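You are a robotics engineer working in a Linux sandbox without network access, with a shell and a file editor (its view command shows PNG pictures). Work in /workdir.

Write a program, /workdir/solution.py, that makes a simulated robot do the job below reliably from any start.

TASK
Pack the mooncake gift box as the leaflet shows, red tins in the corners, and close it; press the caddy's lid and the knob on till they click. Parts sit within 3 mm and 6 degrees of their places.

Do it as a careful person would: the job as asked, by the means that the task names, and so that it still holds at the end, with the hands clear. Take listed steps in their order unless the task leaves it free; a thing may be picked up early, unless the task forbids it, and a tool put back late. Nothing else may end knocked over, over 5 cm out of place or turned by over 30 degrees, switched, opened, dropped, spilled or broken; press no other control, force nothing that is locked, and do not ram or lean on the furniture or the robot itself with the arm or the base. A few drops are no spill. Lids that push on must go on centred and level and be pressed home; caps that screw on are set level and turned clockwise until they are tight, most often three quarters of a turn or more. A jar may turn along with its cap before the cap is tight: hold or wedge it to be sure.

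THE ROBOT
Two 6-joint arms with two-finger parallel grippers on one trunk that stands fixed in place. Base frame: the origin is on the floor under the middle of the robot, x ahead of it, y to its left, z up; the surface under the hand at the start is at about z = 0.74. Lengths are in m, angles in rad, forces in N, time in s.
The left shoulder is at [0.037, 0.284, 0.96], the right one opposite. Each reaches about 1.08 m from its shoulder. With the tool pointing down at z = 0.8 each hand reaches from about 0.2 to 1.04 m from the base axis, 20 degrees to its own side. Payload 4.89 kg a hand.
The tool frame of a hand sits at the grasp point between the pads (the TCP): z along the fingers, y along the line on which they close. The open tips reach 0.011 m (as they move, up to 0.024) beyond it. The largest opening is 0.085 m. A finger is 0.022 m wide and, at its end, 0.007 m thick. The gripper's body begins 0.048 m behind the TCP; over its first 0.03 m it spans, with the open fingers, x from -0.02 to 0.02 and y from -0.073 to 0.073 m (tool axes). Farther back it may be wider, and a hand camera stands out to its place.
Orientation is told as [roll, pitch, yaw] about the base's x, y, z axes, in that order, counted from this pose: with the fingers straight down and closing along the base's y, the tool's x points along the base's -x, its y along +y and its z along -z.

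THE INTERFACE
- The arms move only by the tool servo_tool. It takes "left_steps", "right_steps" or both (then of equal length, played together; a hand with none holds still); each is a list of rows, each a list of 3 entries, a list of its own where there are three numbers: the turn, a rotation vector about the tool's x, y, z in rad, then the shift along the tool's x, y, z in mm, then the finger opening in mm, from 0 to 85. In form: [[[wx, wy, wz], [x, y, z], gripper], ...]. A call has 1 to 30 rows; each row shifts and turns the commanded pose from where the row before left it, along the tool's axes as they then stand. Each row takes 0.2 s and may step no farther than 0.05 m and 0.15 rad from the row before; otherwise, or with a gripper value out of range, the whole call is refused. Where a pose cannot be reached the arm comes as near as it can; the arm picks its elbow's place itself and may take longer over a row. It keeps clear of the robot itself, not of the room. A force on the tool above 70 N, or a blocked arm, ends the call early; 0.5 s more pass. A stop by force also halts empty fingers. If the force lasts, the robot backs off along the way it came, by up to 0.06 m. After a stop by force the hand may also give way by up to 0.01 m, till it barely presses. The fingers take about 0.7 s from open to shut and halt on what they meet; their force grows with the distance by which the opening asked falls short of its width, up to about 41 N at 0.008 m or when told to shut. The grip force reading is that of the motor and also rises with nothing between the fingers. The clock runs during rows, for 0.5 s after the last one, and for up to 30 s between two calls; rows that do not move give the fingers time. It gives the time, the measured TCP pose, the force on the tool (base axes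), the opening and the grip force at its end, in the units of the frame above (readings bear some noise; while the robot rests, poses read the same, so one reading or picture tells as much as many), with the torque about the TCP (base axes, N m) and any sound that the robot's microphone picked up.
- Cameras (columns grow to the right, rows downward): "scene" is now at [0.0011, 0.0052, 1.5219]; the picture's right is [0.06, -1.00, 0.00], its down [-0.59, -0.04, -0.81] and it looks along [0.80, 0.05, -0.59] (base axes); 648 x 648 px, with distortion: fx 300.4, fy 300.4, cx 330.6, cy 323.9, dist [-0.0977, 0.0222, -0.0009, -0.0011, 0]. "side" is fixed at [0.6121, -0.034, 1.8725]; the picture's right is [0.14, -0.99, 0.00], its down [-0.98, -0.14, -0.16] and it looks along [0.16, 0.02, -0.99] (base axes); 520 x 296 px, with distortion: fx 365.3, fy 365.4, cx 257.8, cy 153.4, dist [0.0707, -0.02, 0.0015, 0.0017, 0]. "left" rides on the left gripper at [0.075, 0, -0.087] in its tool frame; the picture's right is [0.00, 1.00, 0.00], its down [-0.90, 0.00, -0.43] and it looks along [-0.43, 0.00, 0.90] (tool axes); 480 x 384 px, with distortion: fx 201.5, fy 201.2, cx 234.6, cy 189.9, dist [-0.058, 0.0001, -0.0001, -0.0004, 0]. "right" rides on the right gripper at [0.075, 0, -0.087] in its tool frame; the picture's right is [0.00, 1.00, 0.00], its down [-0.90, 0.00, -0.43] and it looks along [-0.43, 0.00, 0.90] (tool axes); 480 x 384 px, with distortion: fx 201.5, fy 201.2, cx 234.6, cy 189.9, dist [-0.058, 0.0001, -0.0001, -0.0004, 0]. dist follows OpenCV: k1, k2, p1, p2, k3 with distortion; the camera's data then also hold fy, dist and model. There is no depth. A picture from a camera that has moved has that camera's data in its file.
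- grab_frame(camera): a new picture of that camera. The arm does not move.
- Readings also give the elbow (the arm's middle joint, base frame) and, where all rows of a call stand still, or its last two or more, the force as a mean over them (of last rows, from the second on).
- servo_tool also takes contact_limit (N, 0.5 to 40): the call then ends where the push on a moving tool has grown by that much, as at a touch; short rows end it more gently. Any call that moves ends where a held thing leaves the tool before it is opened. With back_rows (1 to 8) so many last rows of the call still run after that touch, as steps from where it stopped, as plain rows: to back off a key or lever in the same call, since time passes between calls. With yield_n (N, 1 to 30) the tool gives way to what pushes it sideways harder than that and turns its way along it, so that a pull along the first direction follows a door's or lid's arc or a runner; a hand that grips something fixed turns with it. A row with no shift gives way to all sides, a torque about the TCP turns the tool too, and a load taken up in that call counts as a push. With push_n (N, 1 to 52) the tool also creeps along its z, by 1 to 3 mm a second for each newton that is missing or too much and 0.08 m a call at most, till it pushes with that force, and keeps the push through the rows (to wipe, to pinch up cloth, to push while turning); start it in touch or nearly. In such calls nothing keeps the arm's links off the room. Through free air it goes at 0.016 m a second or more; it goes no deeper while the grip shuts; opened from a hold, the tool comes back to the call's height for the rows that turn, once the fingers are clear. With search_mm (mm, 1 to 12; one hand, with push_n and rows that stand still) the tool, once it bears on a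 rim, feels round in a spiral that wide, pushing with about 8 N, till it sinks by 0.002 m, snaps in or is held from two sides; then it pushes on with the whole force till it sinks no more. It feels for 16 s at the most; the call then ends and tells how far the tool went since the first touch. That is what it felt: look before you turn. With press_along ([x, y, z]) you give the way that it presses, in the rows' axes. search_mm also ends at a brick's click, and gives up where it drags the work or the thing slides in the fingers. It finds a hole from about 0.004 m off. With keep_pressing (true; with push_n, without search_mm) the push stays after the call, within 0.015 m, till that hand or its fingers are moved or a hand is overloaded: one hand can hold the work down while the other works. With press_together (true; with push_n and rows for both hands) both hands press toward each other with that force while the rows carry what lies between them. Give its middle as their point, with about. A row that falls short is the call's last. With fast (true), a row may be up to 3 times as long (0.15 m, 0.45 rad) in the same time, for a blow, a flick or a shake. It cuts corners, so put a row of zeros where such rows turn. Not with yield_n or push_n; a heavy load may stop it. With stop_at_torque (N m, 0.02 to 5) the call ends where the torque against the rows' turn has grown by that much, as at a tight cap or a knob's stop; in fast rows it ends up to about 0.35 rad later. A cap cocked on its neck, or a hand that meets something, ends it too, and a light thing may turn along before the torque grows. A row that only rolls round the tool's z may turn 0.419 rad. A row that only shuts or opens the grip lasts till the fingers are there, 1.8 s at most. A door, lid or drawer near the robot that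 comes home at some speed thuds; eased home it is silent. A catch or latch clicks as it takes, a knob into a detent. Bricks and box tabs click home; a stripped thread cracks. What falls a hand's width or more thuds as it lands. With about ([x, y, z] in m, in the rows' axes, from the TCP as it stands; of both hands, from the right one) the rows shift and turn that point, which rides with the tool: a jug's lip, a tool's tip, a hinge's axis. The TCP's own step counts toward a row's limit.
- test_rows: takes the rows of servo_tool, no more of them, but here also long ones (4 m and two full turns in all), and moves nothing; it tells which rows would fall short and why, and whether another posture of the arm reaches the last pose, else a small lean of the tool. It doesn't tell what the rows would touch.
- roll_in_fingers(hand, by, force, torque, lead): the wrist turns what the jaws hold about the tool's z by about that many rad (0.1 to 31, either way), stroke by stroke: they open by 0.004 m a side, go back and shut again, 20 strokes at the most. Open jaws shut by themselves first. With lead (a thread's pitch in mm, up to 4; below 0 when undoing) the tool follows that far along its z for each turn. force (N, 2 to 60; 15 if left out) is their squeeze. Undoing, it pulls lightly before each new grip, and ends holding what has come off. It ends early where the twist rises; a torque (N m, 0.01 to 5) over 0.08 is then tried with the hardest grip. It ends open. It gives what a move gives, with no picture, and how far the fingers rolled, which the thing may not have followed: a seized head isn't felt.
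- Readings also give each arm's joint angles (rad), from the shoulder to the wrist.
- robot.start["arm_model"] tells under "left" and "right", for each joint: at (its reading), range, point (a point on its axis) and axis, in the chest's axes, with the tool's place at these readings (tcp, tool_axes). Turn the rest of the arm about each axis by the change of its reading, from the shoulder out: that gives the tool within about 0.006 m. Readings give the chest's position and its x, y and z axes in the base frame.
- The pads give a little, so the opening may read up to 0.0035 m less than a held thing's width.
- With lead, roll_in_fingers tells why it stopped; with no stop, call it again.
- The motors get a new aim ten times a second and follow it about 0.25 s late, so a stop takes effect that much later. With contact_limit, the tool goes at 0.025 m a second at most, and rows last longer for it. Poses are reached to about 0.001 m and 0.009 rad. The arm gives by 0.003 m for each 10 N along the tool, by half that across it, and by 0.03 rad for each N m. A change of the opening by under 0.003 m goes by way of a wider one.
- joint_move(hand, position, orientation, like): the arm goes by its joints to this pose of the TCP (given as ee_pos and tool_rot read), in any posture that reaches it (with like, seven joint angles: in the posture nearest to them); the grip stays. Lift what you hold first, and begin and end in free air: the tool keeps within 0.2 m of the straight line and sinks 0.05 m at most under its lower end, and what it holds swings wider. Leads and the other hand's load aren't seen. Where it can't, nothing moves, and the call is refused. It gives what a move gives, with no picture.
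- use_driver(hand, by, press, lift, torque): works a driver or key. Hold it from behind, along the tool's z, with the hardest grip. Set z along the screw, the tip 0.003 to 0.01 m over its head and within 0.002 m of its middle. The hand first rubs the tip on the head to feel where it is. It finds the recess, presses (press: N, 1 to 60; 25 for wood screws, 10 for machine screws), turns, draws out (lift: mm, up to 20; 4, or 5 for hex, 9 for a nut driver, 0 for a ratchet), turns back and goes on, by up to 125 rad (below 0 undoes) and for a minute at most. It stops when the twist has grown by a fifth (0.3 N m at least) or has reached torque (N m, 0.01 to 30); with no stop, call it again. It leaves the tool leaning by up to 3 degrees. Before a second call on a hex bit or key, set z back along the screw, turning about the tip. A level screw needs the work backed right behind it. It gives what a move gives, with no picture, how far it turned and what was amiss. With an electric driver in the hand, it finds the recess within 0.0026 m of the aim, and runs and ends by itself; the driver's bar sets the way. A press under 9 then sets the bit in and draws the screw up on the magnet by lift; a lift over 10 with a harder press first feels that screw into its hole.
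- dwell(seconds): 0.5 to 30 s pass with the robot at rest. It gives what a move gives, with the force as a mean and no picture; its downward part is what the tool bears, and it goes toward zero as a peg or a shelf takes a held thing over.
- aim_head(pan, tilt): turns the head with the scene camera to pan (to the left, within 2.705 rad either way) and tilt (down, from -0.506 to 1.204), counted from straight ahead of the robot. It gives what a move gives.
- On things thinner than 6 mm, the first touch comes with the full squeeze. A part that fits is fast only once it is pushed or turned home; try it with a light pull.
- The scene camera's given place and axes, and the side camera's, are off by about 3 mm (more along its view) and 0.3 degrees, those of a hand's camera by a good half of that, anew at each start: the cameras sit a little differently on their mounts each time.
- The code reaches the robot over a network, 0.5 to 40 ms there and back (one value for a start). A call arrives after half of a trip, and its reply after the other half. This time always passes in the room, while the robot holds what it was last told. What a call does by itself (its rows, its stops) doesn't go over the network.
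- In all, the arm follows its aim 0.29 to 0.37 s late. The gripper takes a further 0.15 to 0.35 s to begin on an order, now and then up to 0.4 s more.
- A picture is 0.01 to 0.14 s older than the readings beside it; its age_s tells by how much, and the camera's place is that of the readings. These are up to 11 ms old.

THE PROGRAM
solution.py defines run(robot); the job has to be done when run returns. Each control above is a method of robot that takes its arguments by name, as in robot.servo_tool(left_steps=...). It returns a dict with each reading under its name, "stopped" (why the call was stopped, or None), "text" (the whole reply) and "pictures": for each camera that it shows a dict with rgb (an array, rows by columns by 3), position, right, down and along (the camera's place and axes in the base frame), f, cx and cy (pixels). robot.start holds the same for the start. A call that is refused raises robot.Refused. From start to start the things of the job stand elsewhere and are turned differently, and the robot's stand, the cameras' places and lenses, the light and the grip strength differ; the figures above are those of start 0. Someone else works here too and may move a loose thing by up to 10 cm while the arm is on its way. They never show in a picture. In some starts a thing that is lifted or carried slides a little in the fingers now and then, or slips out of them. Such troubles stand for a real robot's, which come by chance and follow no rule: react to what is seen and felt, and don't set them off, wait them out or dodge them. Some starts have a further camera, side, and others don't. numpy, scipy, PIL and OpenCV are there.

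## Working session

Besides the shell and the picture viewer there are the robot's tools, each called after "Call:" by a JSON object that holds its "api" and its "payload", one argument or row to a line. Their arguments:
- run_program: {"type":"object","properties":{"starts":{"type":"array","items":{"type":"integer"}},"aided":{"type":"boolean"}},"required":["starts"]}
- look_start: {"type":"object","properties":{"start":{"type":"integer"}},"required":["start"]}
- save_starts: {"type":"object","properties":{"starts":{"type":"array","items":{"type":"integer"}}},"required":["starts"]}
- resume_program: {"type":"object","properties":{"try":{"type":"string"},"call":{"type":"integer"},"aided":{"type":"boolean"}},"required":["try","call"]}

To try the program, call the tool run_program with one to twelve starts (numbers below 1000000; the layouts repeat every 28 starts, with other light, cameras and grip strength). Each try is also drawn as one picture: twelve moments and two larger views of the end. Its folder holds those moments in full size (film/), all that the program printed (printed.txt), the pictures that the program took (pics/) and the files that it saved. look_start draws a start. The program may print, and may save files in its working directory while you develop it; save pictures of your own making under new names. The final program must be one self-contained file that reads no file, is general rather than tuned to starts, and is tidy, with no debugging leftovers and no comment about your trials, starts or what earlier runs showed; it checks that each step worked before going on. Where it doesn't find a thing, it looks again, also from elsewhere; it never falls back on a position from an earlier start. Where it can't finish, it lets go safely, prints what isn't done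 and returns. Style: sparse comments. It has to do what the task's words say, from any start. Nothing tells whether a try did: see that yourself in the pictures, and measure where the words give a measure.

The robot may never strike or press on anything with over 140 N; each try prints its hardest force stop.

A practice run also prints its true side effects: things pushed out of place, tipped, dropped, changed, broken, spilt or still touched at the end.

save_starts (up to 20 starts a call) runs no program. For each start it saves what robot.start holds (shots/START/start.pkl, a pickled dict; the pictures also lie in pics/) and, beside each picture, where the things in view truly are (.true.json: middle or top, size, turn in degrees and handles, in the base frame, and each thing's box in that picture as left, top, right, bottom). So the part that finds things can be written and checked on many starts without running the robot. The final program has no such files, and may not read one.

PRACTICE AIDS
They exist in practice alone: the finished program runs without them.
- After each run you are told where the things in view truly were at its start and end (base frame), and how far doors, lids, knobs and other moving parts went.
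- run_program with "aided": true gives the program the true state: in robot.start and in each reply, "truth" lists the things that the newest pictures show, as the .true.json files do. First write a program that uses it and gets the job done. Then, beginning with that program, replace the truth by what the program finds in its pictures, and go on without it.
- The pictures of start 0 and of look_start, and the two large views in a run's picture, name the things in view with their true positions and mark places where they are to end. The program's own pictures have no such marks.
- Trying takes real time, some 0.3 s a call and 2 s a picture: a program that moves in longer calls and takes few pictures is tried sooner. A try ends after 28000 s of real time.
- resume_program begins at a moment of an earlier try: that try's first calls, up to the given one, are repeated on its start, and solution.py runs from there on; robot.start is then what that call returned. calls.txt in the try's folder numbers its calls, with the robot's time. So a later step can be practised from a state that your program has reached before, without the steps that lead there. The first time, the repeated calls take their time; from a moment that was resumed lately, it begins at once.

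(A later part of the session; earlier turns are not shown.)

```bash
cd /workdir && cat src/c_arm.py src/d_plan.py
```

```text
# ---------------------------------------------------------------- arms

WIDE, REACH = 0.085, 0.805
STEP, ANGLE_STEP = 0.001, np.radians(0.5)


class Arm:
    def __init__(self, robot, hand):
        self.robot, self.hand = robot, hand
        self.side = 1 if hand == "left" else -1
        self.base = np.array(robot.start["chest position"]) + [0.06, 0.42 * self.side, 0.0]
        self.reply = robot.start
        self.opening = min(WIDE, self.width)
        self.grey = self.lens = None
        self.parked = False
        self.misses = []

    @property
    def pose(self):
        roll, pitch, yaw = self.reply[self.hand + "_tool_rot"]
        return Pose.tool(self.reply[self.hand + "_ee_pos"], yaw, -pitch, roll)

    @property
    def width(self):
        return self.reply[self.hand + "_width"]

    @property
    def force(self):
        return np.array(self.reply[self.hand + "_wrist_force"])

    @property
    def torque(self):
        return np.array(self.reply[self.hand + "_ft_torque"])

    @property
    def clicked(self):
        return any(word in line for line in self.reply["text"].splitlines() if line.startswith("heard")
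                   for word in ("snap", "click"))

    def bearing(self, point):
        return float(np.arctan2(*(point - self.base)[1::-1]))

    def forearm_end(self, pose):
        """Where the forearm ends for this pose, counted from the shoulder."""
        wrist = pose.p - 0.242 * pose.R[:, 2] - self.base
        azimuth = np.arctan2(wrist[1], wrist[0]) + self.side * np.arcsin(0.134 / max(np.hypot(*wrist[:2]), 0.134))
        across = heading(azimuth + np.pi / 2)
        link = np.cross(pose.R[:, 2], across)
        return wrist - 0.1 * link / np.linalg.norm(link) + self.side * 0.134 * across

    def stretch(self, pose):
        return float(np.linalg.norm(self.forearm_end(pose)))

    def strain(self, pose):
        """How awkward a pose is for the arm; infinite where it can't be taken."""
        end, twist = self.forearm_end(pose), abs(wrap(pose.angles[0] - self.bearing(pose.p)))
        stretch = np.linalg.norm(end)
        if twist > 2.7 or stretch > REACH or self.base[2] + end[2] < TABLE + 0.115:
            return np.inf
        tried = sum(apart(miss.p, pose.p) < 0.02 and abs(miss.R[:, 1] @ pose.R[:, 1]) > 0.95 for miss in self.misses)
        return 0.06 * twist + 8 * max(stretch - REACH + 0.012, 0) + tried

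    def drawn_in(self, pose):
        while self.stretch(pose) > REACH:
            pose = pose.shifted(-0.005 * heading(self.bearing(pose.p)))
        return pose

    def rows(self, goals, stride=0.04, swing=0.13, start=None):
        here, rows = start or self.pose, []
        for goal in goals:
            first, last = here.angles, goal.angles
            for angles, pose in ((first, here), (last, goal)):
                angles[0] = self.bearing(pose.p) + wrap(angles[0] - self.bearing(pose.p))
            count = int(max(np.linalg.norm(goal.p - here.p) / stride, np.linalg.norm(last - first) / swing)) + 1
            for p, angles in zip(np.linspace(here.p, goal.p, count + 1)[1:], np.linspace(first, last, count + 1)[1:]):
                there = Pose.tool(p, *angles)
                rows.append([rotvec(here.R.T @ there.R).tolist(), (1000 * here.local(p)).tolist(), 1000 * self.opening])
                here = there
        return rows

    def still(self, count):
        return [[[0.0] * 3, [0.0] * 3, 1000 * self.opening]] * count

    def play(self, rows, **options):
        """Plays the rows; returns why they were stopped, or None."""
        for first in range(0, len(rows), 30):
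            self.reply = self.robot.servo_tool(**{self.hand + "_steps": rows[first:first + 30]}, **options)
            if self.reply["stopped"]:
                break
        return self.reply["stopped"]

    def go(self, *goals, stride=0.04, rest=2):
        return self.play(self.rows(goals, stride) + self.still(rest))

    def settle(self, goal):
        """Steps the aim, which moves in whole millimetres and half degrees, to the nearest it gets to the goal."""
        for _ in range(3):
            here = self.pose
            shift = np.round((goal.p - here.p) / STEP) * STEP
            spin = np.round(rotvec(goal.R @ here.R.T) / ANGLE_STEP) * ANGLE_STEP
            if not shift.any() and not spin.any():
                break
            self.go(here.moved(np.r_[shift, spin]), rest=3)

    def feel(self, by, limit, stride=0.003):
        """Moves by this much; returns whether a push of this size stopped it."""
        return bool(self.play(self.rows([self.pose.shifted(by)], stride), contact_limit=limit))

    def grip(self, opening):
        self.opening = float(np.clip(opening, 0.0, WIDE))
        self.play(self.still(1))
        return self.width

    def snap(self):
        picture = self.robot.grab_frame(camera=self.hand)["pictures"][self.hand]
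        if self.lens is None:
            self.grey, self.lens = grey_of(picture), self.pose.inverse() @ eye_of(picture)
        return View(picture, self.pose, self.lens, self.width, self.grey)


# ---------------------------------------------------------------- choosing grasps

# Per kind: width in the fingers, height of the fingertips over the part's foot, room to open beside it.
Hold = namedtuple("Hold", "width height room")
HOLDS = {
    "box": Hold(0.0065, 0.022, 0.010),
    "card": Hold(0.002, 0.0125, 0.009),
    "red": Hold(0.0496, 0.020, 0.007),
    "blue": Hold(0.0496, 0.020, 0.007),
    "caddy": Hold(0.048, 0.016, 0.007),
    "tea": Hold(0.0494, 0.0335, 0.007),
    "cap": Hold(0.0494, 0.002, 0.007),
    "knob": Hold(0.022, 0.008, 0.008),
    "lid": Hold(0.022, LID_TOP + 0.008, 0.008),
}
CARRY = TABLE + 0.074
TILTS = np.arange(0, 0.61, 0.1)
MEETING = np.array([0.72, 0.0, TABLE + 0.14])

# A grip's pose is the tool's, in the part's frame; a plan's turns are those of that frame at the source and the target.
Grip = namedtuple("Grip", "cost pose width room")
Plan = namedtuple("Plan", "cost arm grip first_turn last_turn")


def grips(kind, tilts=TILTS):
    """Grips from above on an upright part; the tilt gains reach."""
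    width, height, room = HOLDS[kind]
    tip = tip_length(width)
    yaws = {"lid": np.arange(6) * np.pi / 12, "box": (0.0, np.pi)}.get(kind, (0.0,))
    for tilt, yaw in itertools.product(tilts, yaws):
        tool = Pose.tool([0, 0, 0], yaw, tilt)
        pad, lowest = tool.at([0.008 * np.sin(tilt), 0, tip - 0.003]), tool.at([0.011, 0, tip])
        yield Grip(tilt, tool.shifted([-pad[0], WALL * (kind == "box") - pad[1], height - lowest[2]]), width, room)


def slanted_grips(kind):
    """Grips on a round part from any side, across it or on its ends; those that only catch its rim cost most."""
    width, height = HOLDS[kind].width, KINDS[kind].height
    levels = {"cap": [0.006, 0.009], "knob": [0.014]}.get(kind, [0.022, 0.034, 0.010, 0.041, 0.003])
    for level, tilt, aside, room in itertools.product(levels, np.arange(-12, 12) * np.pi / 12, (0, 0.007, -0.007), (0.006, 0.002)):
        tool = Pose.tool([0, 0, 0], 0.0, tilt)
        pad = tool.at([aside, 0, tip_length(width) - 0.004])
        yield Grip(25 * abs(level - height / 2) + 40 * abs(aside) + 0.3 * (room < 0.005), tool.shifted(level * Z - pad), width, room)
    for short in (-0.004, 0.01, 0.018) if height > 0.03 else ():
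        tool = Pose.tool([0, 0, 0], roll=np.pi / 2)
        yield Grip(0.9 + 20 * short, tool.shifted(height / 2 * Z - tool.at((tip_length(height) + short) * Z)), height, 0.002)


def edge_grips(places=(0.056, 0.066, 0.076)):
    """Grips across a divider that lies flat, at these distances from its middle."""
    for along, end, roll, tilt, room in itertools.product(places, (1, -1), (0, np.pi), (0, 0.3, -0.3), (0.005, 0.003)):
        tool = Pose(np.zeros(3), turn(np.pi / 2 * X) @ Pose.tool([0, 0, 0], roll, tilt).R)
        lowest = tool.at([0.011 * np.sign(tilt), 0, tip_length(CARD[2])])
        yield Grip(along + 2 * abs(tilt) + 0.3 * (room < 0.005), tool.shifted([end * along, 0.002, CARD[2] / 2] - lowest),
                   CARD[2], room)


def spare_grips(kind):
    """Grips for a part that is to be got out of an awkward place."""
    if kind == "card":
        return list(edge_grips(np.arange(0, 0.08, 0.015))) + [
            Grip(grip.cost + abs(along) + 0.3 * (room < 0.005), grip.pose.shifted(along * X), grip.width, room)
            for grip in grips(kind) for along in np.arange(-0.08, 0.09, 0.02) for room in (grip.room, 0.003)]
    return list(slanted_grips(kind)) if KINDS[kind].radius else []


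def spun(pose, angle):
    return pose @ Pose.flat([0, 0, 0], angle)


def raised(kind, pose, level=CARRY):
    """A part's pose, lifted till its lowest point is at this level."""
    return pose.shifted((level - corners(kind, pose)[:, 2].min()) * Z)


@functools.lru_cache
def hand_points(opening):
    """Points on the fingers, the gripper's body, the camera and the wrist, in the tool's frame."""
    tip, half = tip_length(opening), opening / 2
    sections = [(0.011, half, tip), (0.011, half + 0.007, tip), (0.011, half + 0.009, tip - 0.017),
                (0.011, half + 0.014, tip - 0.034), (0.019, half + 0.027, tip - 0.042), (0.02, 0.073, -0.048)]
    hand = [(a * x, b * y, z) for x, y, z in sections for a in (-1, 0, 1) for b in (-1, 1)]
    hand += itertools.product((-0.02, 0.02), (-0.025, 0, 0.025), (-0.048,))
    hand += itertools.product((0.055, 0.095), (-0.025, 0, 0.025), (-0.07, -0.1))
    return np.vstack([hand] + [circle(0.045, z, 8)[0] for z in (-0.09, -0.12, -0.15)])


def resting_on(tool, opening, level):
    """The tool's pose, shifted so that the hand's lowest point is at this level."""
    return tool.shifted((level - tool.at(hand_points(opening))[:, 2].min()) * Z)


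def tool_at(kind, site, grip):
    """The tool's pose for a part at a site; the fingers don't fit into the cells, so they stay over the box's rim."""
    tool = site @ grip.pose
    if kind in ("red", "blue") and site.lean < 0.01 and abs(site.p[2] - TABLE - BOX_FLOOR) < 0.003:
        return max(tool, resting_on(tool, grip.width, TABLE + BOX_RIM + 0.003), key=lambda pose: pose.p[2])
    return tool


def hover(tool):
    """The pose from which the fingers come down on a grip."""
    up = Z - tool.R[2, 1] * tool.R[:, 1]
    return tool.shifted((CARRY - TABLE) * up / up[2])


def clearance(tool, opening, things):
    """Least gap between the hand and the things as it comes down to a pose."""
    points = tool.at(hand_points(opening))
    if abs(tool.R[2, 1]) > 0.05:
        way = np.linspace(0, 0.4, 9)[:, None, None] * (hover(tool).p - tool.p)
        points = np.vstack([points, *(points[:12] + way)])
    if points[:, 2].min() < TABLE - 0.003 * (tool.R[2, 2] < -0.9):
        return -1.0
    return min((thing.gaps(points).min() for thing in things if apart(thing.pose.p, tool.p) < 0.32), default=1.0)


def effort(arm, tool, opening, things):
    """What it costs to take a pose among these things; infinite where it can't be taken."""
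    if tool.R[2, 2] > -0.45:
        return np.inf
    strain = max(arm.strain(tool), arm.strain(tool.shifted(max(CARRY + 0.04 - tool.p[2], 0) * Z)))
    gap = clearance(tool, opening, things) if strain < np.inf else 0.0
    return strain + 40 * max(0.01 - gap, 0) + 0.5 * (1 + tool.R[2, 2] + abs(tool.R[2, 1])) if gap > 0.001 else np.inf


def best_turn(arm, kind, site, grip, room, things):
    """The cheapest of the part's equal turns at a site, as (cost, turn)."""
    return min((effort(arm, tool_at(kind, spun(site, angle), grip), grip.width + 2 * room, things), angle)
               for angle in np.arange(0, 2 * np.pi - 0.01, SYMMETRY.get(kind, np.pi / 12)))


def plan_move(arms, kind, source, target, things, choices=None):
    """The cheapest way for one of the arms to carry a part from source to target past the things, or None."""
    best = Plan(np.inf, None, None, 0.0, 0.0)
    for grip, arm in itertools.product(choices or grips(kind), arms):
        if grip.cost < best.cost:
            last, last_turn = best_turn(arm, kind, target, grip, min(grip.room, 0.0035), things)
            if grip.cost + last < best.cost:
                first, first_turn = best_turn(arm, kind, source, grip, grip.room, things)
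                if grip.cost + last + first < best.cost:
                    best = Plan(grip.cost + last + first, arm, grip, first_turn, last_turn)
    return best if best.arm else None


def free_spots(kind, near, things, margin=0.025):
    """Places on the table, well apart, with room for a part and the fingers; the nearest come first."""
    spots = np.array(list(itertools.product(np.arange(0.66, 0.98, 0.02), np.arange(-0.48, 0.52, 0.02), [TABLE])))
    length, width = KINDS[kind].half
    along = spots + np.linspace(-1, 1, 9)[:, None, None] * (length - width) * Y
    room = np.min([thing.distance(along) for thing in things], axis=(0, 1)) - KINDS[kind].radius - np.sqrt(2) * width
    chosen = []
    for spot in sorted(spots[room > margin], key=lambda spot: apart(spot, near)):
        if all(apart(spot, other) > 0.07 for other in chosen):
            chosen.append(spot)
    return [Pose.flat(spot) for spot in chosen]


def sites_on(kind, spots):
    """Ways to leave a part on these spots: standing, or else lying; a divider is laid or tipped on its side."""
    if kind == "card":
        return [raised(kind, lying(kind, spot.p, np.pi / 2, lean), TABLE) for spot in spots for lean in (np.pi / 2, 0.5, -0.5)]
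    return spots + [lying(kind, spot.p + KINDS[kind].radius * Z, yaw, np.pi / 2)
                    for spot in spots if KINDS[kind].radius for yaw in (np.pi / 2, -np.pi / 2, np.pi)]


def plan_relocation(arms, thing, spots, things):
    """A way to move a part to one of the spots, as (plan, site), or None."""
    kind = thing.kind
    choices = list(grips(kind)) + (spare_grips(kind) if kind == "card" or not thing.stands else [])
    costs = [grip.cost + min(best_turn(arm, kind, thing.pose, grip, grip.room, things)[0] for arm in arms) for grip in choices]
    choices = [choices[k] for k in np.argsort(costs)[:60] if costs[k] < np.inf]
    for site in sites_on(kind, spots):
        plan = plan_move(arms, kind, thing.pose, site, things, choices)
        if plan:
            return plan, site


def plan_handover(arms, card, seat, things):
    """Plans for one hand to take up a flat divider and for the other to take it over, and the pose where they meet."""
    options = []
    for giver, taker in (arms, arms[::-1]):
        meeting = Pose(MEETING, turn(-taker.side * np.pi / 4 * X))
        taking = plan_move([taker], "card", meeting, seat, things)
        giving = taking and plan_move([giver], "card", card, meeting, things, list(edge_grips()))
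        options += [(giving, taking, meeting)] if giving else []
    return min(options, key=lambda option: option[0].cost + option[1].cost, default=None)


def within_reach(arms, kind, seat):
    choices = grips(kind, (0.0, 0.2) if kind == "card" else (0.4,))
    return any(best_turn(arm, kind, seat, grip, 0.0, [])[0] < 0.15 for grip in choices for arm in arms)


def plan_box_shift(arms, box, places, things):
    """The least shift and turn that brings the box's places within reach, as (pose, things in the way), or None."""
    steps = np.arange(-0.1, 0.101, 0.01)
    moves = sorted(itertools.product(steps[steps < 0.005], steps, (0.0, 0.2, -0.2, 0.4, -0.4)),
                   key=lambda move: np.hypot(*move[:2]) + 0.05 * abs(move[2]))
    places = sorted(places, key=lambda place: -box.at(place.seat.p)[0])
    best = (np.inf, None)
    for x, y, yaw in moves:
        cost = np.hypot(x, y) + 0.05 * abs(yaw)
        if cost >= best[0]:
            break
        path = [Thing("box", Pose.flat(box.p + [part * x, part * y, 0], box.yaw + part * yaw)) for part in (0.35, 0.7, 1)]
        blocking = [t for t in things if min(step.distance(rim_of(t)).min() for step in path) < 0.004]
        cost += sum(np.inf if t.kind in ("card", "rack", "lid") else 0.02 for t in blocking)
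        if cost < best[0] and all(within_reach(arms, place.kind, path[-1].pose @ place.seat) for place in places):
            best = (cost, (path[-1].pose, blocking))
    return best[1]


def rim_of(thing):
    ring = corners(thing.kind, thing.pose)[:12]
    return np.linspace(ring, np.roll(ring, 1, axis=0), 6).reshape(-1, 3)
```

```bash
cd /workdir && head -c 29000 src/e_job.py
```

```text
# ---------------------------------------------------------------- the job

# Views as (x, y, tilt) over the table, and as (yaw, height, tilt) over a point.
SURVEY = {"left": [(0.76, 0.12, 0.0), (0.76, 0.42, 0.0), (0.92, 0.42, 0.15), (0.88, 0.12, 0.15)],
          "right": [(0.78, -0.42, 0.0), (0.78, -0.15, 0.0), (0.92, -0.15, 0.25), (0.95, -0.42, 0.25)]}
LENS_VIEWS = [(0.0, 0.21, 0.0), (-2.4, 0.14, 0.0), (-1.2, 0.12, 0.1), (0.0, 0.14, 0.5), (1.2, 0.12, 0.1), (2.4, 0.14, 0.0)]
SEARCH_VIEWS = [(0.0, 0.22, 0.1), (-2.4, 0.16, 0.1), (-1.2, 0.16, 0.3), (0.0, 0.16, 0.4), (1.2, 0.16, 0.3), (2.4, 0.16, 0.1)]
# Pitch of a divider, and its low corner's shift from the wall and height, as it goes in.
ROCKING = [(0.07, 0.001, 0.034), (0.07, 0.001, 0.024), (0.07, -0.002, 0.024), (0.0, -0.002, 0.022), (0.0, -0.001, 0.022)]
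NAMES = {"box": "box", "lid": "box lid", "card": "divider", "red": "red tin", "blue": "blue tin", "caddy": "caddy",
         "cap": "caddy's lid", "tea": "closed caddy", "knob": "knob"}

Place = namedtuple("Place", "name kind seat")


def places(kind, *cells):
    return [Place(f"{NAMES[kind]} {k + 1}" if len(cells) > 1 else NAMES[kind], kind,
                  Pose.flat([a * PITCH, b * PITCH, BOX_FLOOR], np.pi / 2 * (abs(a) == 0.5))) for k, (a, b) in enumerate(cells)]


SLOTS = places("card", (0, -0.5), (0, 0.5), (0.5, 0), (-0.5, 0))
CELLS = places("red", (1, 1), (1, -1), (-1, 1), (-1, -1)) + places("blue", (1, 0), (0, 1), (0, -1), (-1, 0))
CENTRE = places("tea", (0, 0))
PLACES = SLOTS + CELLS + CENTRE


class Setback(Exception):
    """A step did not go as planned."""


class Load:
    """A part in the fingers: held is its pose in the tool's frame, source the place it came from."""

    def __init__(self, kind, arm, grip, source):
        self.kind, self.arm, self.planned, self.source = kind, arm, grip, source
        self.held = arm.pose.inverse() @ source
        self.held.p[1] = grip.pose.inverse().p[1]

    @property
    def pose(self):
        return self.arm.pose @ self.held

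    @property
    def grip(self):
        return self.planned._replace(pose=self.held.inverse())

    def tool_for(self, pose):
        return pose @ self.held.inverse()


def fills(arm, grip):
    return -min(0.004, grip.width / 2) < arm.width - grip.width < 0.004


class Worker:
    """Moves the arms, keeps track of the things and handles single parts."""

    def __init__(self, robot):
        self.arms = [Arm(robot, "left"), Arm(robot, "right")]
        self.table = Table()
        self.done = set()
        self.load = self.lost_at = self.lid_place = None
        self.box_yaw = 0.0

    # ---- moving

    def holds(self, arm):
        return self.load is not None and self.load.arm is arm

    def lose(self, kind, near):
        self.table.counts[kind] += 1
        self.lost_at = near

    def check_hold(self):
        load = self.load
        if load and not fills(load.arm, load.planned):
            self.load = None
            self.lose(load.kind, load.pose.p)
            raise Setback(f"the {NAMES[load.kind]} slipped out of the fingers")

    def move(self, arm, *goals, **pace):
        stopped = arm.go(*goals, **pace)
        self.check_hold()
        if stopped:
            raise Setback("the arm was stopped on its way")

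    def rise(self, arm):
        points = corners(self.load.kind, self.load.pose) if self.holds(arm) else arm.pose.at(hand_points(arm.opening))
        lift = CARRY + 0.035 * (self.lost_at is not None) - points[:, 2].min()
        if lift > 0.008:
            self.move(arm, arm.pose.shifted(lift * Z), stride=0.02, rest=0)

    def park(self, arm):
        if not arm.parked:
            self.rise(arm)
            above = arm.drawn_in(arm.pose.shifted(max(0.93 - arm.pose.p[2], 0) * Z))
            self.move(arm, above, Pose.tool([0.5, 0.5 * arm.side, 1.0]), rest=0)
            arm.parked = True

    def travel(self, arm, goal):
        self.park(self.arms[arm is self.arms[0]])
        self.rise(arm)
        arm.parked = False
        self.move(arm, arm.drawn_in(goal), rest=3)

    # ---- looking

    def one(self, kind):
        if not self.table.all(kind):
            raise Setback(f"lost sight of the {NAMES[kind]}")
        thing = self.table.all(kind)[0]
        if kind == "box":
            self.box_yaw += wrap(thing.pose.yaw - self.box_yaw, np.pi / 2)
            thing.pose = Pose.flat(thing.pose.p, self.box_yaw)
        return thing

    def contents(self):
        packed = [place for place in PLACES if place.name in self.done and self.table.all("box")]
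        return [Thing(place.kind, self.one("box").pose @ place.seat) for place in packed]

    def others(self, *but):
        return [thing for thing in self.table.things if thing not in but] + self.contents()

    def view_from(self, arm, goal):
        self.travel(arm, goal)
        view = arm.snap()
        if not self.holds(arm):
            return view
        self.measure_load(view)
        return view.without([corners(self.load.kind, self.load.pose)])

    def look(self, arm, goal, wanted=None):
        view = self.view_from(arm, goal)
        if wanted and wanted.stands and locate(view, wanted.kind, wanted.pose, 0.25) is None:
            view = self.view_from(arm, goal.shifted(0.04 * Z + 0.06 * np.cross(Z, heading(goal.angles[0]))))
        self.table.update(view, wanted, self.contents())
        return view

    def measure_load(self, view):
        load = self.load
        outline = KINDS[load.kind].outline
        ways = {"card": SLIDE_TURN, "lid": ANY_WAY, "knob": ANY_WAY[2:3]}.get(load.kind, SHIFT)
        found = fit([view], outline, load.pose, ways)
        if ways is SHIFT and (found.support < 0.85 or np.linalg.norm(found.pose.p - load.pose.p) > 0.002):
            found = fit([view], outline, load.pose, np.vstack([SHIFT, np.r_[0, 0, 0, view.tool.R[:, 1]]]), (12, 7, 4, 2.5, 2))
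        if found.support > 0.6 and load.pose.lean < 0.3:
            load.held = view.tool.inverse() @ found.pose
        return found

    def views_from(self, arm, goals):
        arm.opening = arm.opening if self.holds(arm) else WIDE
        return [self.view_from(arm, goal) for goal in goals]

    def views_round(self, arm, point, stations):
        return self.views_from(arm, [Pose.tool([*point[:2], TABLE + height], arm.bearing(point) + yaw, tilt)
                                     for yaw, height, tilt in stations])

    def survey(self, yaw):
        views = [view for arm in self.arms for view in
                 self.views_from(arm, [Pose.tool([x, y, 0.99], yaw, tilt) for x, y, tilt in SURVEY[arm.hand]])]
        self.table.recognise(views)
        return views

    def search(self, kind, near):
        """Looks from all sides for a part that may have fallen near a point."""
        for _ in range(2):
            arm = min(self.arms, key=lambda arm: apart(arm.base, near))
            pose = find_fallen(self.views_round(arm, near, SEARCH_VIEWS), kind, self.others(), near)
            if pose is None:
                return
            near, last = middle_of(kind, pose), near
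            if apart(near, last) < 0.07:
                break
        self.table.things.append(Thing(kind, come_to_rest(kind, pose)))

    def find_missing(self):
        if self.lost_at is not None:
            for kind in set(self.table.missing()) - {"box"}:
                self.search(kind, self.lost_at)
        for yaw in (0.0, 0.7, -0.7):
            views = self.survey(yaw) if self.table.missing() else []
            for kind in set(self.table.missing()) - {"box"} if yaw or self.lost_at is not None else ():
                for near, _ in strays(views, kind, self.others(), (0.86, 0.0), 0.62)[:2]:
                    if kind in self.table.missing():
                        self.search(kind, near)
        self.lost_at = None
        if self.table.missing():
            raise Setback("can't find the " + ", ".join(NAMES[kind] for kind in self.table.missing()))

    def calibrate(self, arm):
        """Finds how the camera sits on the hand from views of the box."""
        box = self.one("box")
        views = self.views_round(arm, box.pose.p, LENS_VIEWS)
        found = fit(views, box_outline, box.pose, SLIDE_TURN, (10, 7, 4, 3, 2, 2), free_mount=True)
        if min(fit([view], box_outline, found.pose, 0 * SLIDE, (2,)).support for view in views) < 0.6:
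            self.table.things.remove(box)
            raise Setback("the box has moved")
        arm.lens, box.pose = views[0].tool.inverse() @ views[0].eye, found.pose

    # ---- handling parts

    def grasp(self, kind, site, plan):
        """Comes down on a part with open fingers and shuts them."""
        arm, grip = plan.arm, plan.grip
        goal = tool_at(kind, site, grip)
        arm.opening = grip.width + 2 * grip.room
        self.move(arm, hover(goal))
        by_edges = kind == "card" and grip.width > HOLDS["card"].width
        arm.feel(goal.p - arm.pose.p + 0.003 * by_edges * goal.R[:, 2], 4, stride=0.005)
        if arm.pose.p[2] - goal.p[2] < 0.005:
            arm.settle(Pose(np.r_[goal.p[:2], arm.pose.p[2]], goal.R) if by_edges else goal)
            arm.grip(grip.width - 0.008)
            if fills(arm, grip):
                return Load(kind, arm, grip, site)
            arm.grip(grip.width + 2 * grip.room)
        arm.misses.append(goal)
        self.move(arm, hover(goal))
        raise Setback(f"the fingers missed the {NAMES[kind]}")

    def take(self, thing, plan):
        """Looks where a thing stands now and grasps it."""
        arm, grip, expected = plan.arm, plan.grip, thing.pose
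        arm.opening = grip.width + 2 * grip.room
        self.look(arm, hover(tool_at(thing.kind, spun(expected, plan.first_turn), grip)), thing)
        if thing not in self.table.things or apart(thing.pose.p, expected.p) > 0.015:
            raise Setback(f"the {NAMES[thing.kind]} has moved")
        site = spun(thing.pose, plan.first_turn)
        if clearance(tool_at(thing.kind, site, grip), arm.opening, self.others(thing)) < 0:
            raise Setback(f"no room for the fingers at the {NAMES[thing.kind]}")
        try:
            return self.grasp(thing.kind, site, plan)
        except Setback:
            if not thing.stands:
                self.table.remove(thing)
                self.lose(thing.kind, thing.pose.p)
            raise

    def pick(self, thing, plan):
        self.load = self.take(thing, plan)
        self.table.remove(thing)
        above = hover(plan.arm.pose)
        self.move(plan.arm, above, stride=0.02, rest=0)
        self.look(plan.arm, above)

    def lower(self, seat, entry, limit, beyond=0.004):
        """Lowers the load from this height over its seat till it touches; returns the height that is left."""
        load = self.load
        arm, goal = load.arm, load.tool_for(seat)
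        self.move(arm, goal.shifted(max(load.pose.p[2] - seat.p[2], entry) * Z), goal.shifted(entry * Z))
        arm.settle(goal.shifted(entry * Z))
        self.check_hold()
        arm.feel(-(entry + beyond) * Z, limit)
        self.check_hold()
        return arm.pose.p[2] - goal.p[2]

    def release(self, load):
        load.arm.grip(load.planned.width + (0.016 if load.planned.width < 0.01 else 0.007))
        self.load = None
        self.rise(load.arm)

    def put_down(self, sites):
        """Sets the load down on the first of the sites that its arm can reach."""
        load, things = self.load, self.others()
        turns = ((site, *best_turn(load.arm, load.kind, site, load.grip, 0.0035, things)) for site in sites)
        site = next((spun(site, angle) for site, cost, angle in turns if cost < np.inf), load.source)
        self.travel(load.arm, hover(load.tool_for(site)))
        left = self.lower(site, 0.05, 4, beyond=0.008)
        self.release(load)
        if Thing(load.kind, site).stands and left < 0.004:
            self.table.add(Thing(load.kind, site))
        else:
            self.lose(load.kind, site.p)

    def put_back(self):
        load = self.load
        spots = free_spots(load.kind, load.source.p, self.others())[:8]
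        self.put_down([load.source] * Thing(load.kind, load.source).stands + sites_on(load.kind, spots))

    def relocate(self, thing, near, keep_free=()):
        """Moves a part to a free spot; one that is upside down can only be laid on its side."""
        things = self.others(thing)
        spots = free_spots(thing.kind, near, self.others() + list(keep_free))[:6]
        if thing.kind == "lid" and self.lid_place:
            spots.insert(0, self.lid_place)
        found = plan_relocation(self.arms, thing, spots, things)
        if found is None:
            self.table.remove(thing)
            self.lose(thing.kind, thing.pose.p)
            raise Setback(f"can't get hold of the {NAMES[thing.kind]}")
        self.pick(thing, found[0])
        self.put_down([found[1]])

    def shift_box(self):
        """Draws the box by its wall to where the arms reach all its empty places."""
        box = self.one("box")
        found = plan_box_shift(self.arms, box.pose, [place for place in PLACES if place.name not in self.done] + CENTRE,
                               [thing for thing in self.table.things if thing is not box])
        if found is None:
            raise Setback("the box is out of reach")
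        target, blocking = found
        for thing in blocking:
            self.relocate(thing, thing.pose.p, [Thing("box", target)])
        plan = plan_move(self.arms, "box", box.pose, box.pose, self.others(box))
        if plan is None:
            raise Setback("can't get hold of the box")
        load = self.take(box, plan)
        plan.arm.play(plan.arm.rows([load.tool_for(spun(target, plan.first_turn))], 0.004, 0.03), contact_limit=15)
        box.pose = spun(Pose.flat([*load.pose.p[:2], TABLE], load.pose.yaw), -plan.first_turn)
        self.release(load)

    def plan(self, thing, base, seat):
        return plan_move(self.arms, thing.kind, thing.pose, base.pose @ seat, self.others(thing))

    def hand_over(self, card, giving, taking, meeting):
        """Takes a flat divider up by its edges and passes it to the other hand."""
        giver, taker = giving.arm, taking.arm
        self.pick(card, giving)
        self.travel(giver, self.load.tool_for(spun(meeting, giving.last_turn)))
        taker.parked, taker.opening = False, taking.grip.width + 2 * taking.grip.room
        site = spun(self.load.pose, taking.first_turn - giving.last_turn)
        self.move(taker, hover(site @ taking.grip.pose))
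        load = self.grasp("card", site, taking)
        giver.grip(giving.grip.width + 0.014)
        self.load = load
        self.move(giver, giver.pose.shifted(-0.08 * giver.pose.R[:, 2]), stride=0.02)

    def bring(self, thing, base_kind, seat):
        """Picks a part up for a seat on its base; where no arm reaches both, one of them is moved first."""
        base = self.one(base_kind)
        if self.plan(thing, base, seat) is None and not within_reach(self.arms, thing.kind, base.pose @ seat):
            self.shift_box() if base_kind == "box" else self.relocate(base, MEETING)
            base = self.one(base_kind)
        plan = self.plan(thing, base, seat)
        if plan:
            return self.pick(thing, plan)
        plans = thing.kind == "card" and plan_handover(self.arms, thing.pose, base.pose @ seat, self.others(thing))
        if plans:
            return self.hand_over(thing, *plans)
        self.relocate(thing, MEETING if thing.kind == "card" else base.pose.p - 0.15 * X)
        raise Setback(f"the {NAMES[thing.kind]} had to be brought within reach first")

    def seat_for_load(self, base, seat):
        load = self.load
        cost, angle = best_turn(load.arm, load.kind, base.pose @ seat, load.grip, 0.0035, self.others())
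        if cost == np.inf:
            raise Setback(f"the {NAMES[load.kind]} can't be brought to its place in this grip")
        return spun(seat, angle)

    def aim(self, base_kind, seat):
        """Carries the load to over its base and looks there; returns the seat in the load's best turn."""
        load = self.load
        for _ in range(3):
            self.find_missing()
            base = self.one(base_kind)
            expected, turned_seat = base.pose, self.seat_for_load(base, seat)
            over = Pose(expected.p, expected.R @ turned_seat.R) @ Pose.flat(0.02 * (load.kind == "card") * X)
            self.look(load.arm, raised(load.kind, over, CARRY + 0.02 * (base_kind != "box")) @ load.grip.pose, base)
            if base in self.table.things and apart(base.pose.p, expected.p) < 0.015:
                return self.one(base_kind).pose @ turned_seat
        raise Setback(f"the {NAMES[base_kind]} has moved")


class Packer(Worker):
    """Does the leaflet's steps."""

    def __init__(self, robot):
        super().__init__(robot)
        self.unchecked = []

    # ---- dividers

    def next_divider(self, slots_up):
        cards = self.table.all("card")
        middle = Pose.flat(np.mean([card.pose.p for card in cards], axis=0), cards[0].pose.yaw)
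        if not self.table.all("rack"):
            self.table.add(Thing("rack", middle))
        if not slots_up:
            return min(cards, key=lambda card: card.pose.p[0])
        arm = min(self.arms, key=lambda arm: apart(arm.base, middle.p))
        view = self.look(arm, Pose.tool(middle.p + 0.16 * Z, wrap(middle.yaw, np.pi)))
        return max(cards, key=lambda card: np.mean(notches(view, card.pose) or [0]))

    def level_divider(self, seat):
        """Presses a divider on one of the box's walls, which sets it straight in the fingers."""
        load, middle = self.load, seat.local(self.one("box").pose.p)[1]
        walls = [seat @ Pose.flat([0, middle + side * WALL, BOX_RIM - BOX_FLOOR]) for side in (1, -1)]
        self.lower(min(walls, key=lambda wall: load.arm.stretch(load.tool_for(wall))), 0.025, 9, beyond=0.008)
        load.held = load.arm.pose.inverse() @ Pose.flat([*load.pose.p[:2], TABLE + BOX_RIM], load.pose.yaw)

    def rock_in(self, seat):
        """Enters one end of a divider, slides it to the wall and lowers the other end; returns whether both are in."""
        load, corner = self.load, -CARD[0] * X
        arm = load.arm
        path = [seat @ Pose(corner + [along, 0, height], turn(-pitch * Y)) @ Pose.flat(-corner)
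                for pitch, along, height in ROCKING]
        if self.lower(path[0], 0.012, 3, beyond=0.0) > 0.003:
            return False
        arm.settle(load.tool_for(path[0]))
        stopped = arm.play(arm.rows([load.tool_for(pose) for pose in path[1:]], 0.002, 0.02), contact_limit=14)
        arm.play(arm.still(4))
        self.check_hold()
        return not stopped and abs(arm.torque @ seat.R[:, 1]) < 0.12 and arm.force[2] < 2.5

    def tamp(self, arm, seat):
        """Presses a divider home with a fingertip; returns how far it still stands over its seat."""
        arm.opening = 0.0
        edge = Pose(seat.at(0.0035 * Y), arm.pose.R)
        goal = resting_on(edge, 0.0, seat.p[2] + CARD[2])
        self.move(arm, goal.shifted(0.045 * Z), rest=6)
        arm.feel(-0.05 * Z, 9)
        left = arm.pose.p[2] - goal.p[2]
        self.rise(arm)
        return left

    def insert_divider(self, slot):
        fallen = [card for card in self.table.all("card") if not card.stands]
        card = fallen[0] if fallen else self.next_divider(slot in SLOTS[:2])
        if fallen and slot not in SLOTS[:2]:
            card.pose = flipped("card", card.pose)
        self.bring(card, "box", slot.seat)
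        load = self.load
        for attempt in range(5):
            if fallen or attempt:
                self.level_divider(self.aim("box", slot.seat))
            seat = self.aim("box", slot.seat)
            if self.rock_in(seat):
                break
        else:
            raise Setback("the divider doesn't go in")
        load.arm.feel(-0.026 * Z, 7)
        left = load.pose.p[2] - seat.p[2]
        self.release(load)
        if abs(left) > 0.0015 and self.tamp(load.arm, seat) > 0.0025:
            self.lose("card", seat.p)
            raise Setback("the divider doesn't go all the way in")
        self.unchecked = [slot]

    # ---- tins

    def pack(self, place):
        kind, box = place.kind, self.one("box")
        cells, parts = [cell for cell in PLACES if cell.kind == kind and cell.name not in self.done], self.table.all(kind)
        plans = [[self.plan(part, box, cell.seat) for part in parts] for cell in cells]
        choice = linear_sum_assignment([[plan.cost ** 2 if plan else 9.0 for plan in row] for row in plans])[1][0]
        self.bring(parts[choice], "box", place.seat)
        load, seat = self.load, self.aim("box", place.seat)
        seat = tool_at(kind, seat.shifted(0.001 * Z), load.grip) @ load.held
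        left = self.lower(seat, TABLE + 0.057 - seat.p[2], 5, beyond=0.0)
        if left > 0.009:
            raise Setback(f"the {NAMES[kind]} doesn't go in")
        load.arm.settle(load.tool_for(seat.shifted(max(left, 0.0) * Z)))
        self.release(load)
        self.unchecked = [place]

    def centre(self, kind, pose, seat):
        """Shifts a packed tin to the middle of its cell."""
        things = [thing for thing in self.others() if thing.kind == "box" or apart(thing.pose.p, seat.p) > 0.01]
        plan = plan_move(self.arms, kind, pose, pose, things)
        if plan:
            site = spun(pose, plan.first_turn)
            self.travel(plan.arm, hover(tool_at(kind, site, plan.grip)))
            load = self.grasp(kind, site, plan)
            plan.arm.settle(plan.arm.pose.shifted(seat.p - load.pose.p + 0.001 * Z))
            self.release(load)

    def check_packed(self):
        """Looks whether the parts sit in their places, and centres the tins that stand aside."""
        unseen = []
        for yaw in (0.0, 1.0, -1.0, 0.5, -0.5):
            self.find_missing()
            box = self.one("box")
            arm = min(self.arms, key=lambda arm: arm.parked)
            arm.opening = WIDE
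            view = self.look(arm, Pose.tool(box.pose.p + 0.18 * Z, arm.bearing(box.pose.p) + yaw, 0.15), box)
            for place in list(self.unchecked) if box in self.table.things else []:
                seat = self.one("box").pose @ place.seat
                pose = sits(view, place.kind, seat)
                if pose is None:
                    unseen += [place.name] * bool(view.sees(seat.at(KINDS[place.kind].height * Z)))
                elif apart(pose.p, seat.p) > 0.0019:
                    self.centre(place.kind, pose, seat)
                else:
                    self.unchecked.remove(place)
                if unseen.count(place.name) > 2:
                    self.unchecked.remove(place)
                    self.done -= {place.name, "last check"}
                    self.lose(place.kind, seat.p)
                    raise Setback(f"the {NAMES[place.kind]} isn't in its place")
            if not self.unchecked:
                return
        raise Setback("a part doesn't sit in the middle of its place")

    def check_all(self):
        self.unchecked = CELLS + CENTRE

    # ---- lids

    def press_on(self, kind, base_kind, height):
        seat = Pose.flat(height * Z)
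        self.bring(self.one(kind), base_kind, seat)
        load, seat = self.load, self.aim(base_kind, seat)
        arm = load.arm
        arm.grip(0.0)
        self.lower(seat, 0.02, 3)
        for limit in (10, 16, 22):
            if not arm.clicked:
                arm.feel((seat.p[2] - load.pose.p[2] - 0.008) * Z, limit, stride=0.002)
        if not arm.clicked:
            raise Setback(f"the {NAMES[kind]} doesn't click")
        self.release(load)

    def close_caddy(self):
        self.press_on("cap", "caddy", CAP_SEAT)
        caddy = self.one("caddy")
        self.table.remove(caddy)
        self.table.add(Thing("tea", caddy.pose))

    def close_box(self):
        seat = Pose.flat(LID_SEAT * Z)
        self.bring(self.one("lid"), "box", seat)
        self.done.discard("last check")
        load, self.lid_place = self.load, self.load.source
        seat = self.one("box").pose @ self.seat_for_load(self.one("box"), seat)
        self.view_from(load.arm, load.tool_for(raised("lid", seat)))
        if abs(self.lower(seat, 0.055, 6, beyond=0.006)) > 0.003:
            raise Setback("the lid doesn't go on")
        self.release(load)
        view = self.view_from(load.arm, load.arm.pose.shifted(0.06 * Z))
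        found = locate(view, "lid", seat)
        if found is None or apart(found.pose.p, seat.p) > 0.005:
            self.lose("lid", seat.p)
            raise Setback("the lid isn't on the box")
        self.done.add("last check")

    # ---- the whole

    def tidy_up(self):
        if self.load:
            self.put_back()
        self.find_missing()
        for _ in range(3):
            for thing in [thing for thing in self.table.things if not thing.stands and thing.kind not in ("card", "rack")]:
                self.relocate(thing, thing.pose.p)
                self.find_missing()
        if self.unchecked:
            self.check_packed()

    def work(self):
        steps = [(f"{arm.hand} camera", self.calibrate, arm) for arm in self.arms]
        steps += [(slot.name, self.insert_divider, slot) for slot in SLOTS]
        steps += [(cell.name, self.pack, cell) for cell in CELLS]
        steps += [("caddy's lid", self.close_caddy), (CENTRE[0].name, self.pack, CENTRE[0]),
                  ("knob", self.press_on, "knob", "lid", LID_TOP), ("last check", self.check_all), ("box lid", self.close_box)]
        furthest = setbacks = 0
        while len(self.done) < len(steps) and setbacks < 7:
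            try:
                self.tidy_up()
                name, step, *args = next(step for step in steps if step[0] not in self.done)
                step(*args)
                self.done.add(name)
            except Setback as setback:
                print(f"Setback: {setback}.")
                setbacks += 1
            if len(self.done) > furthest:
                furthest, setbacks = len(self.done), 0
        self.finish()
        left = [step[0] for step in steps if step[0] not in self.done]
        print(f"Not done: {', '.join(left)}." if left else "The box is packed and closed.")

    def finish(self):
        with contextlib.suppress(Setback):
            if self.load:
                self.put_back()
        for arm in self.arms:
            with contextlib.suppress(Setback):
                self.park(arm)


def run(robot):
    Packer(robot).work()
```

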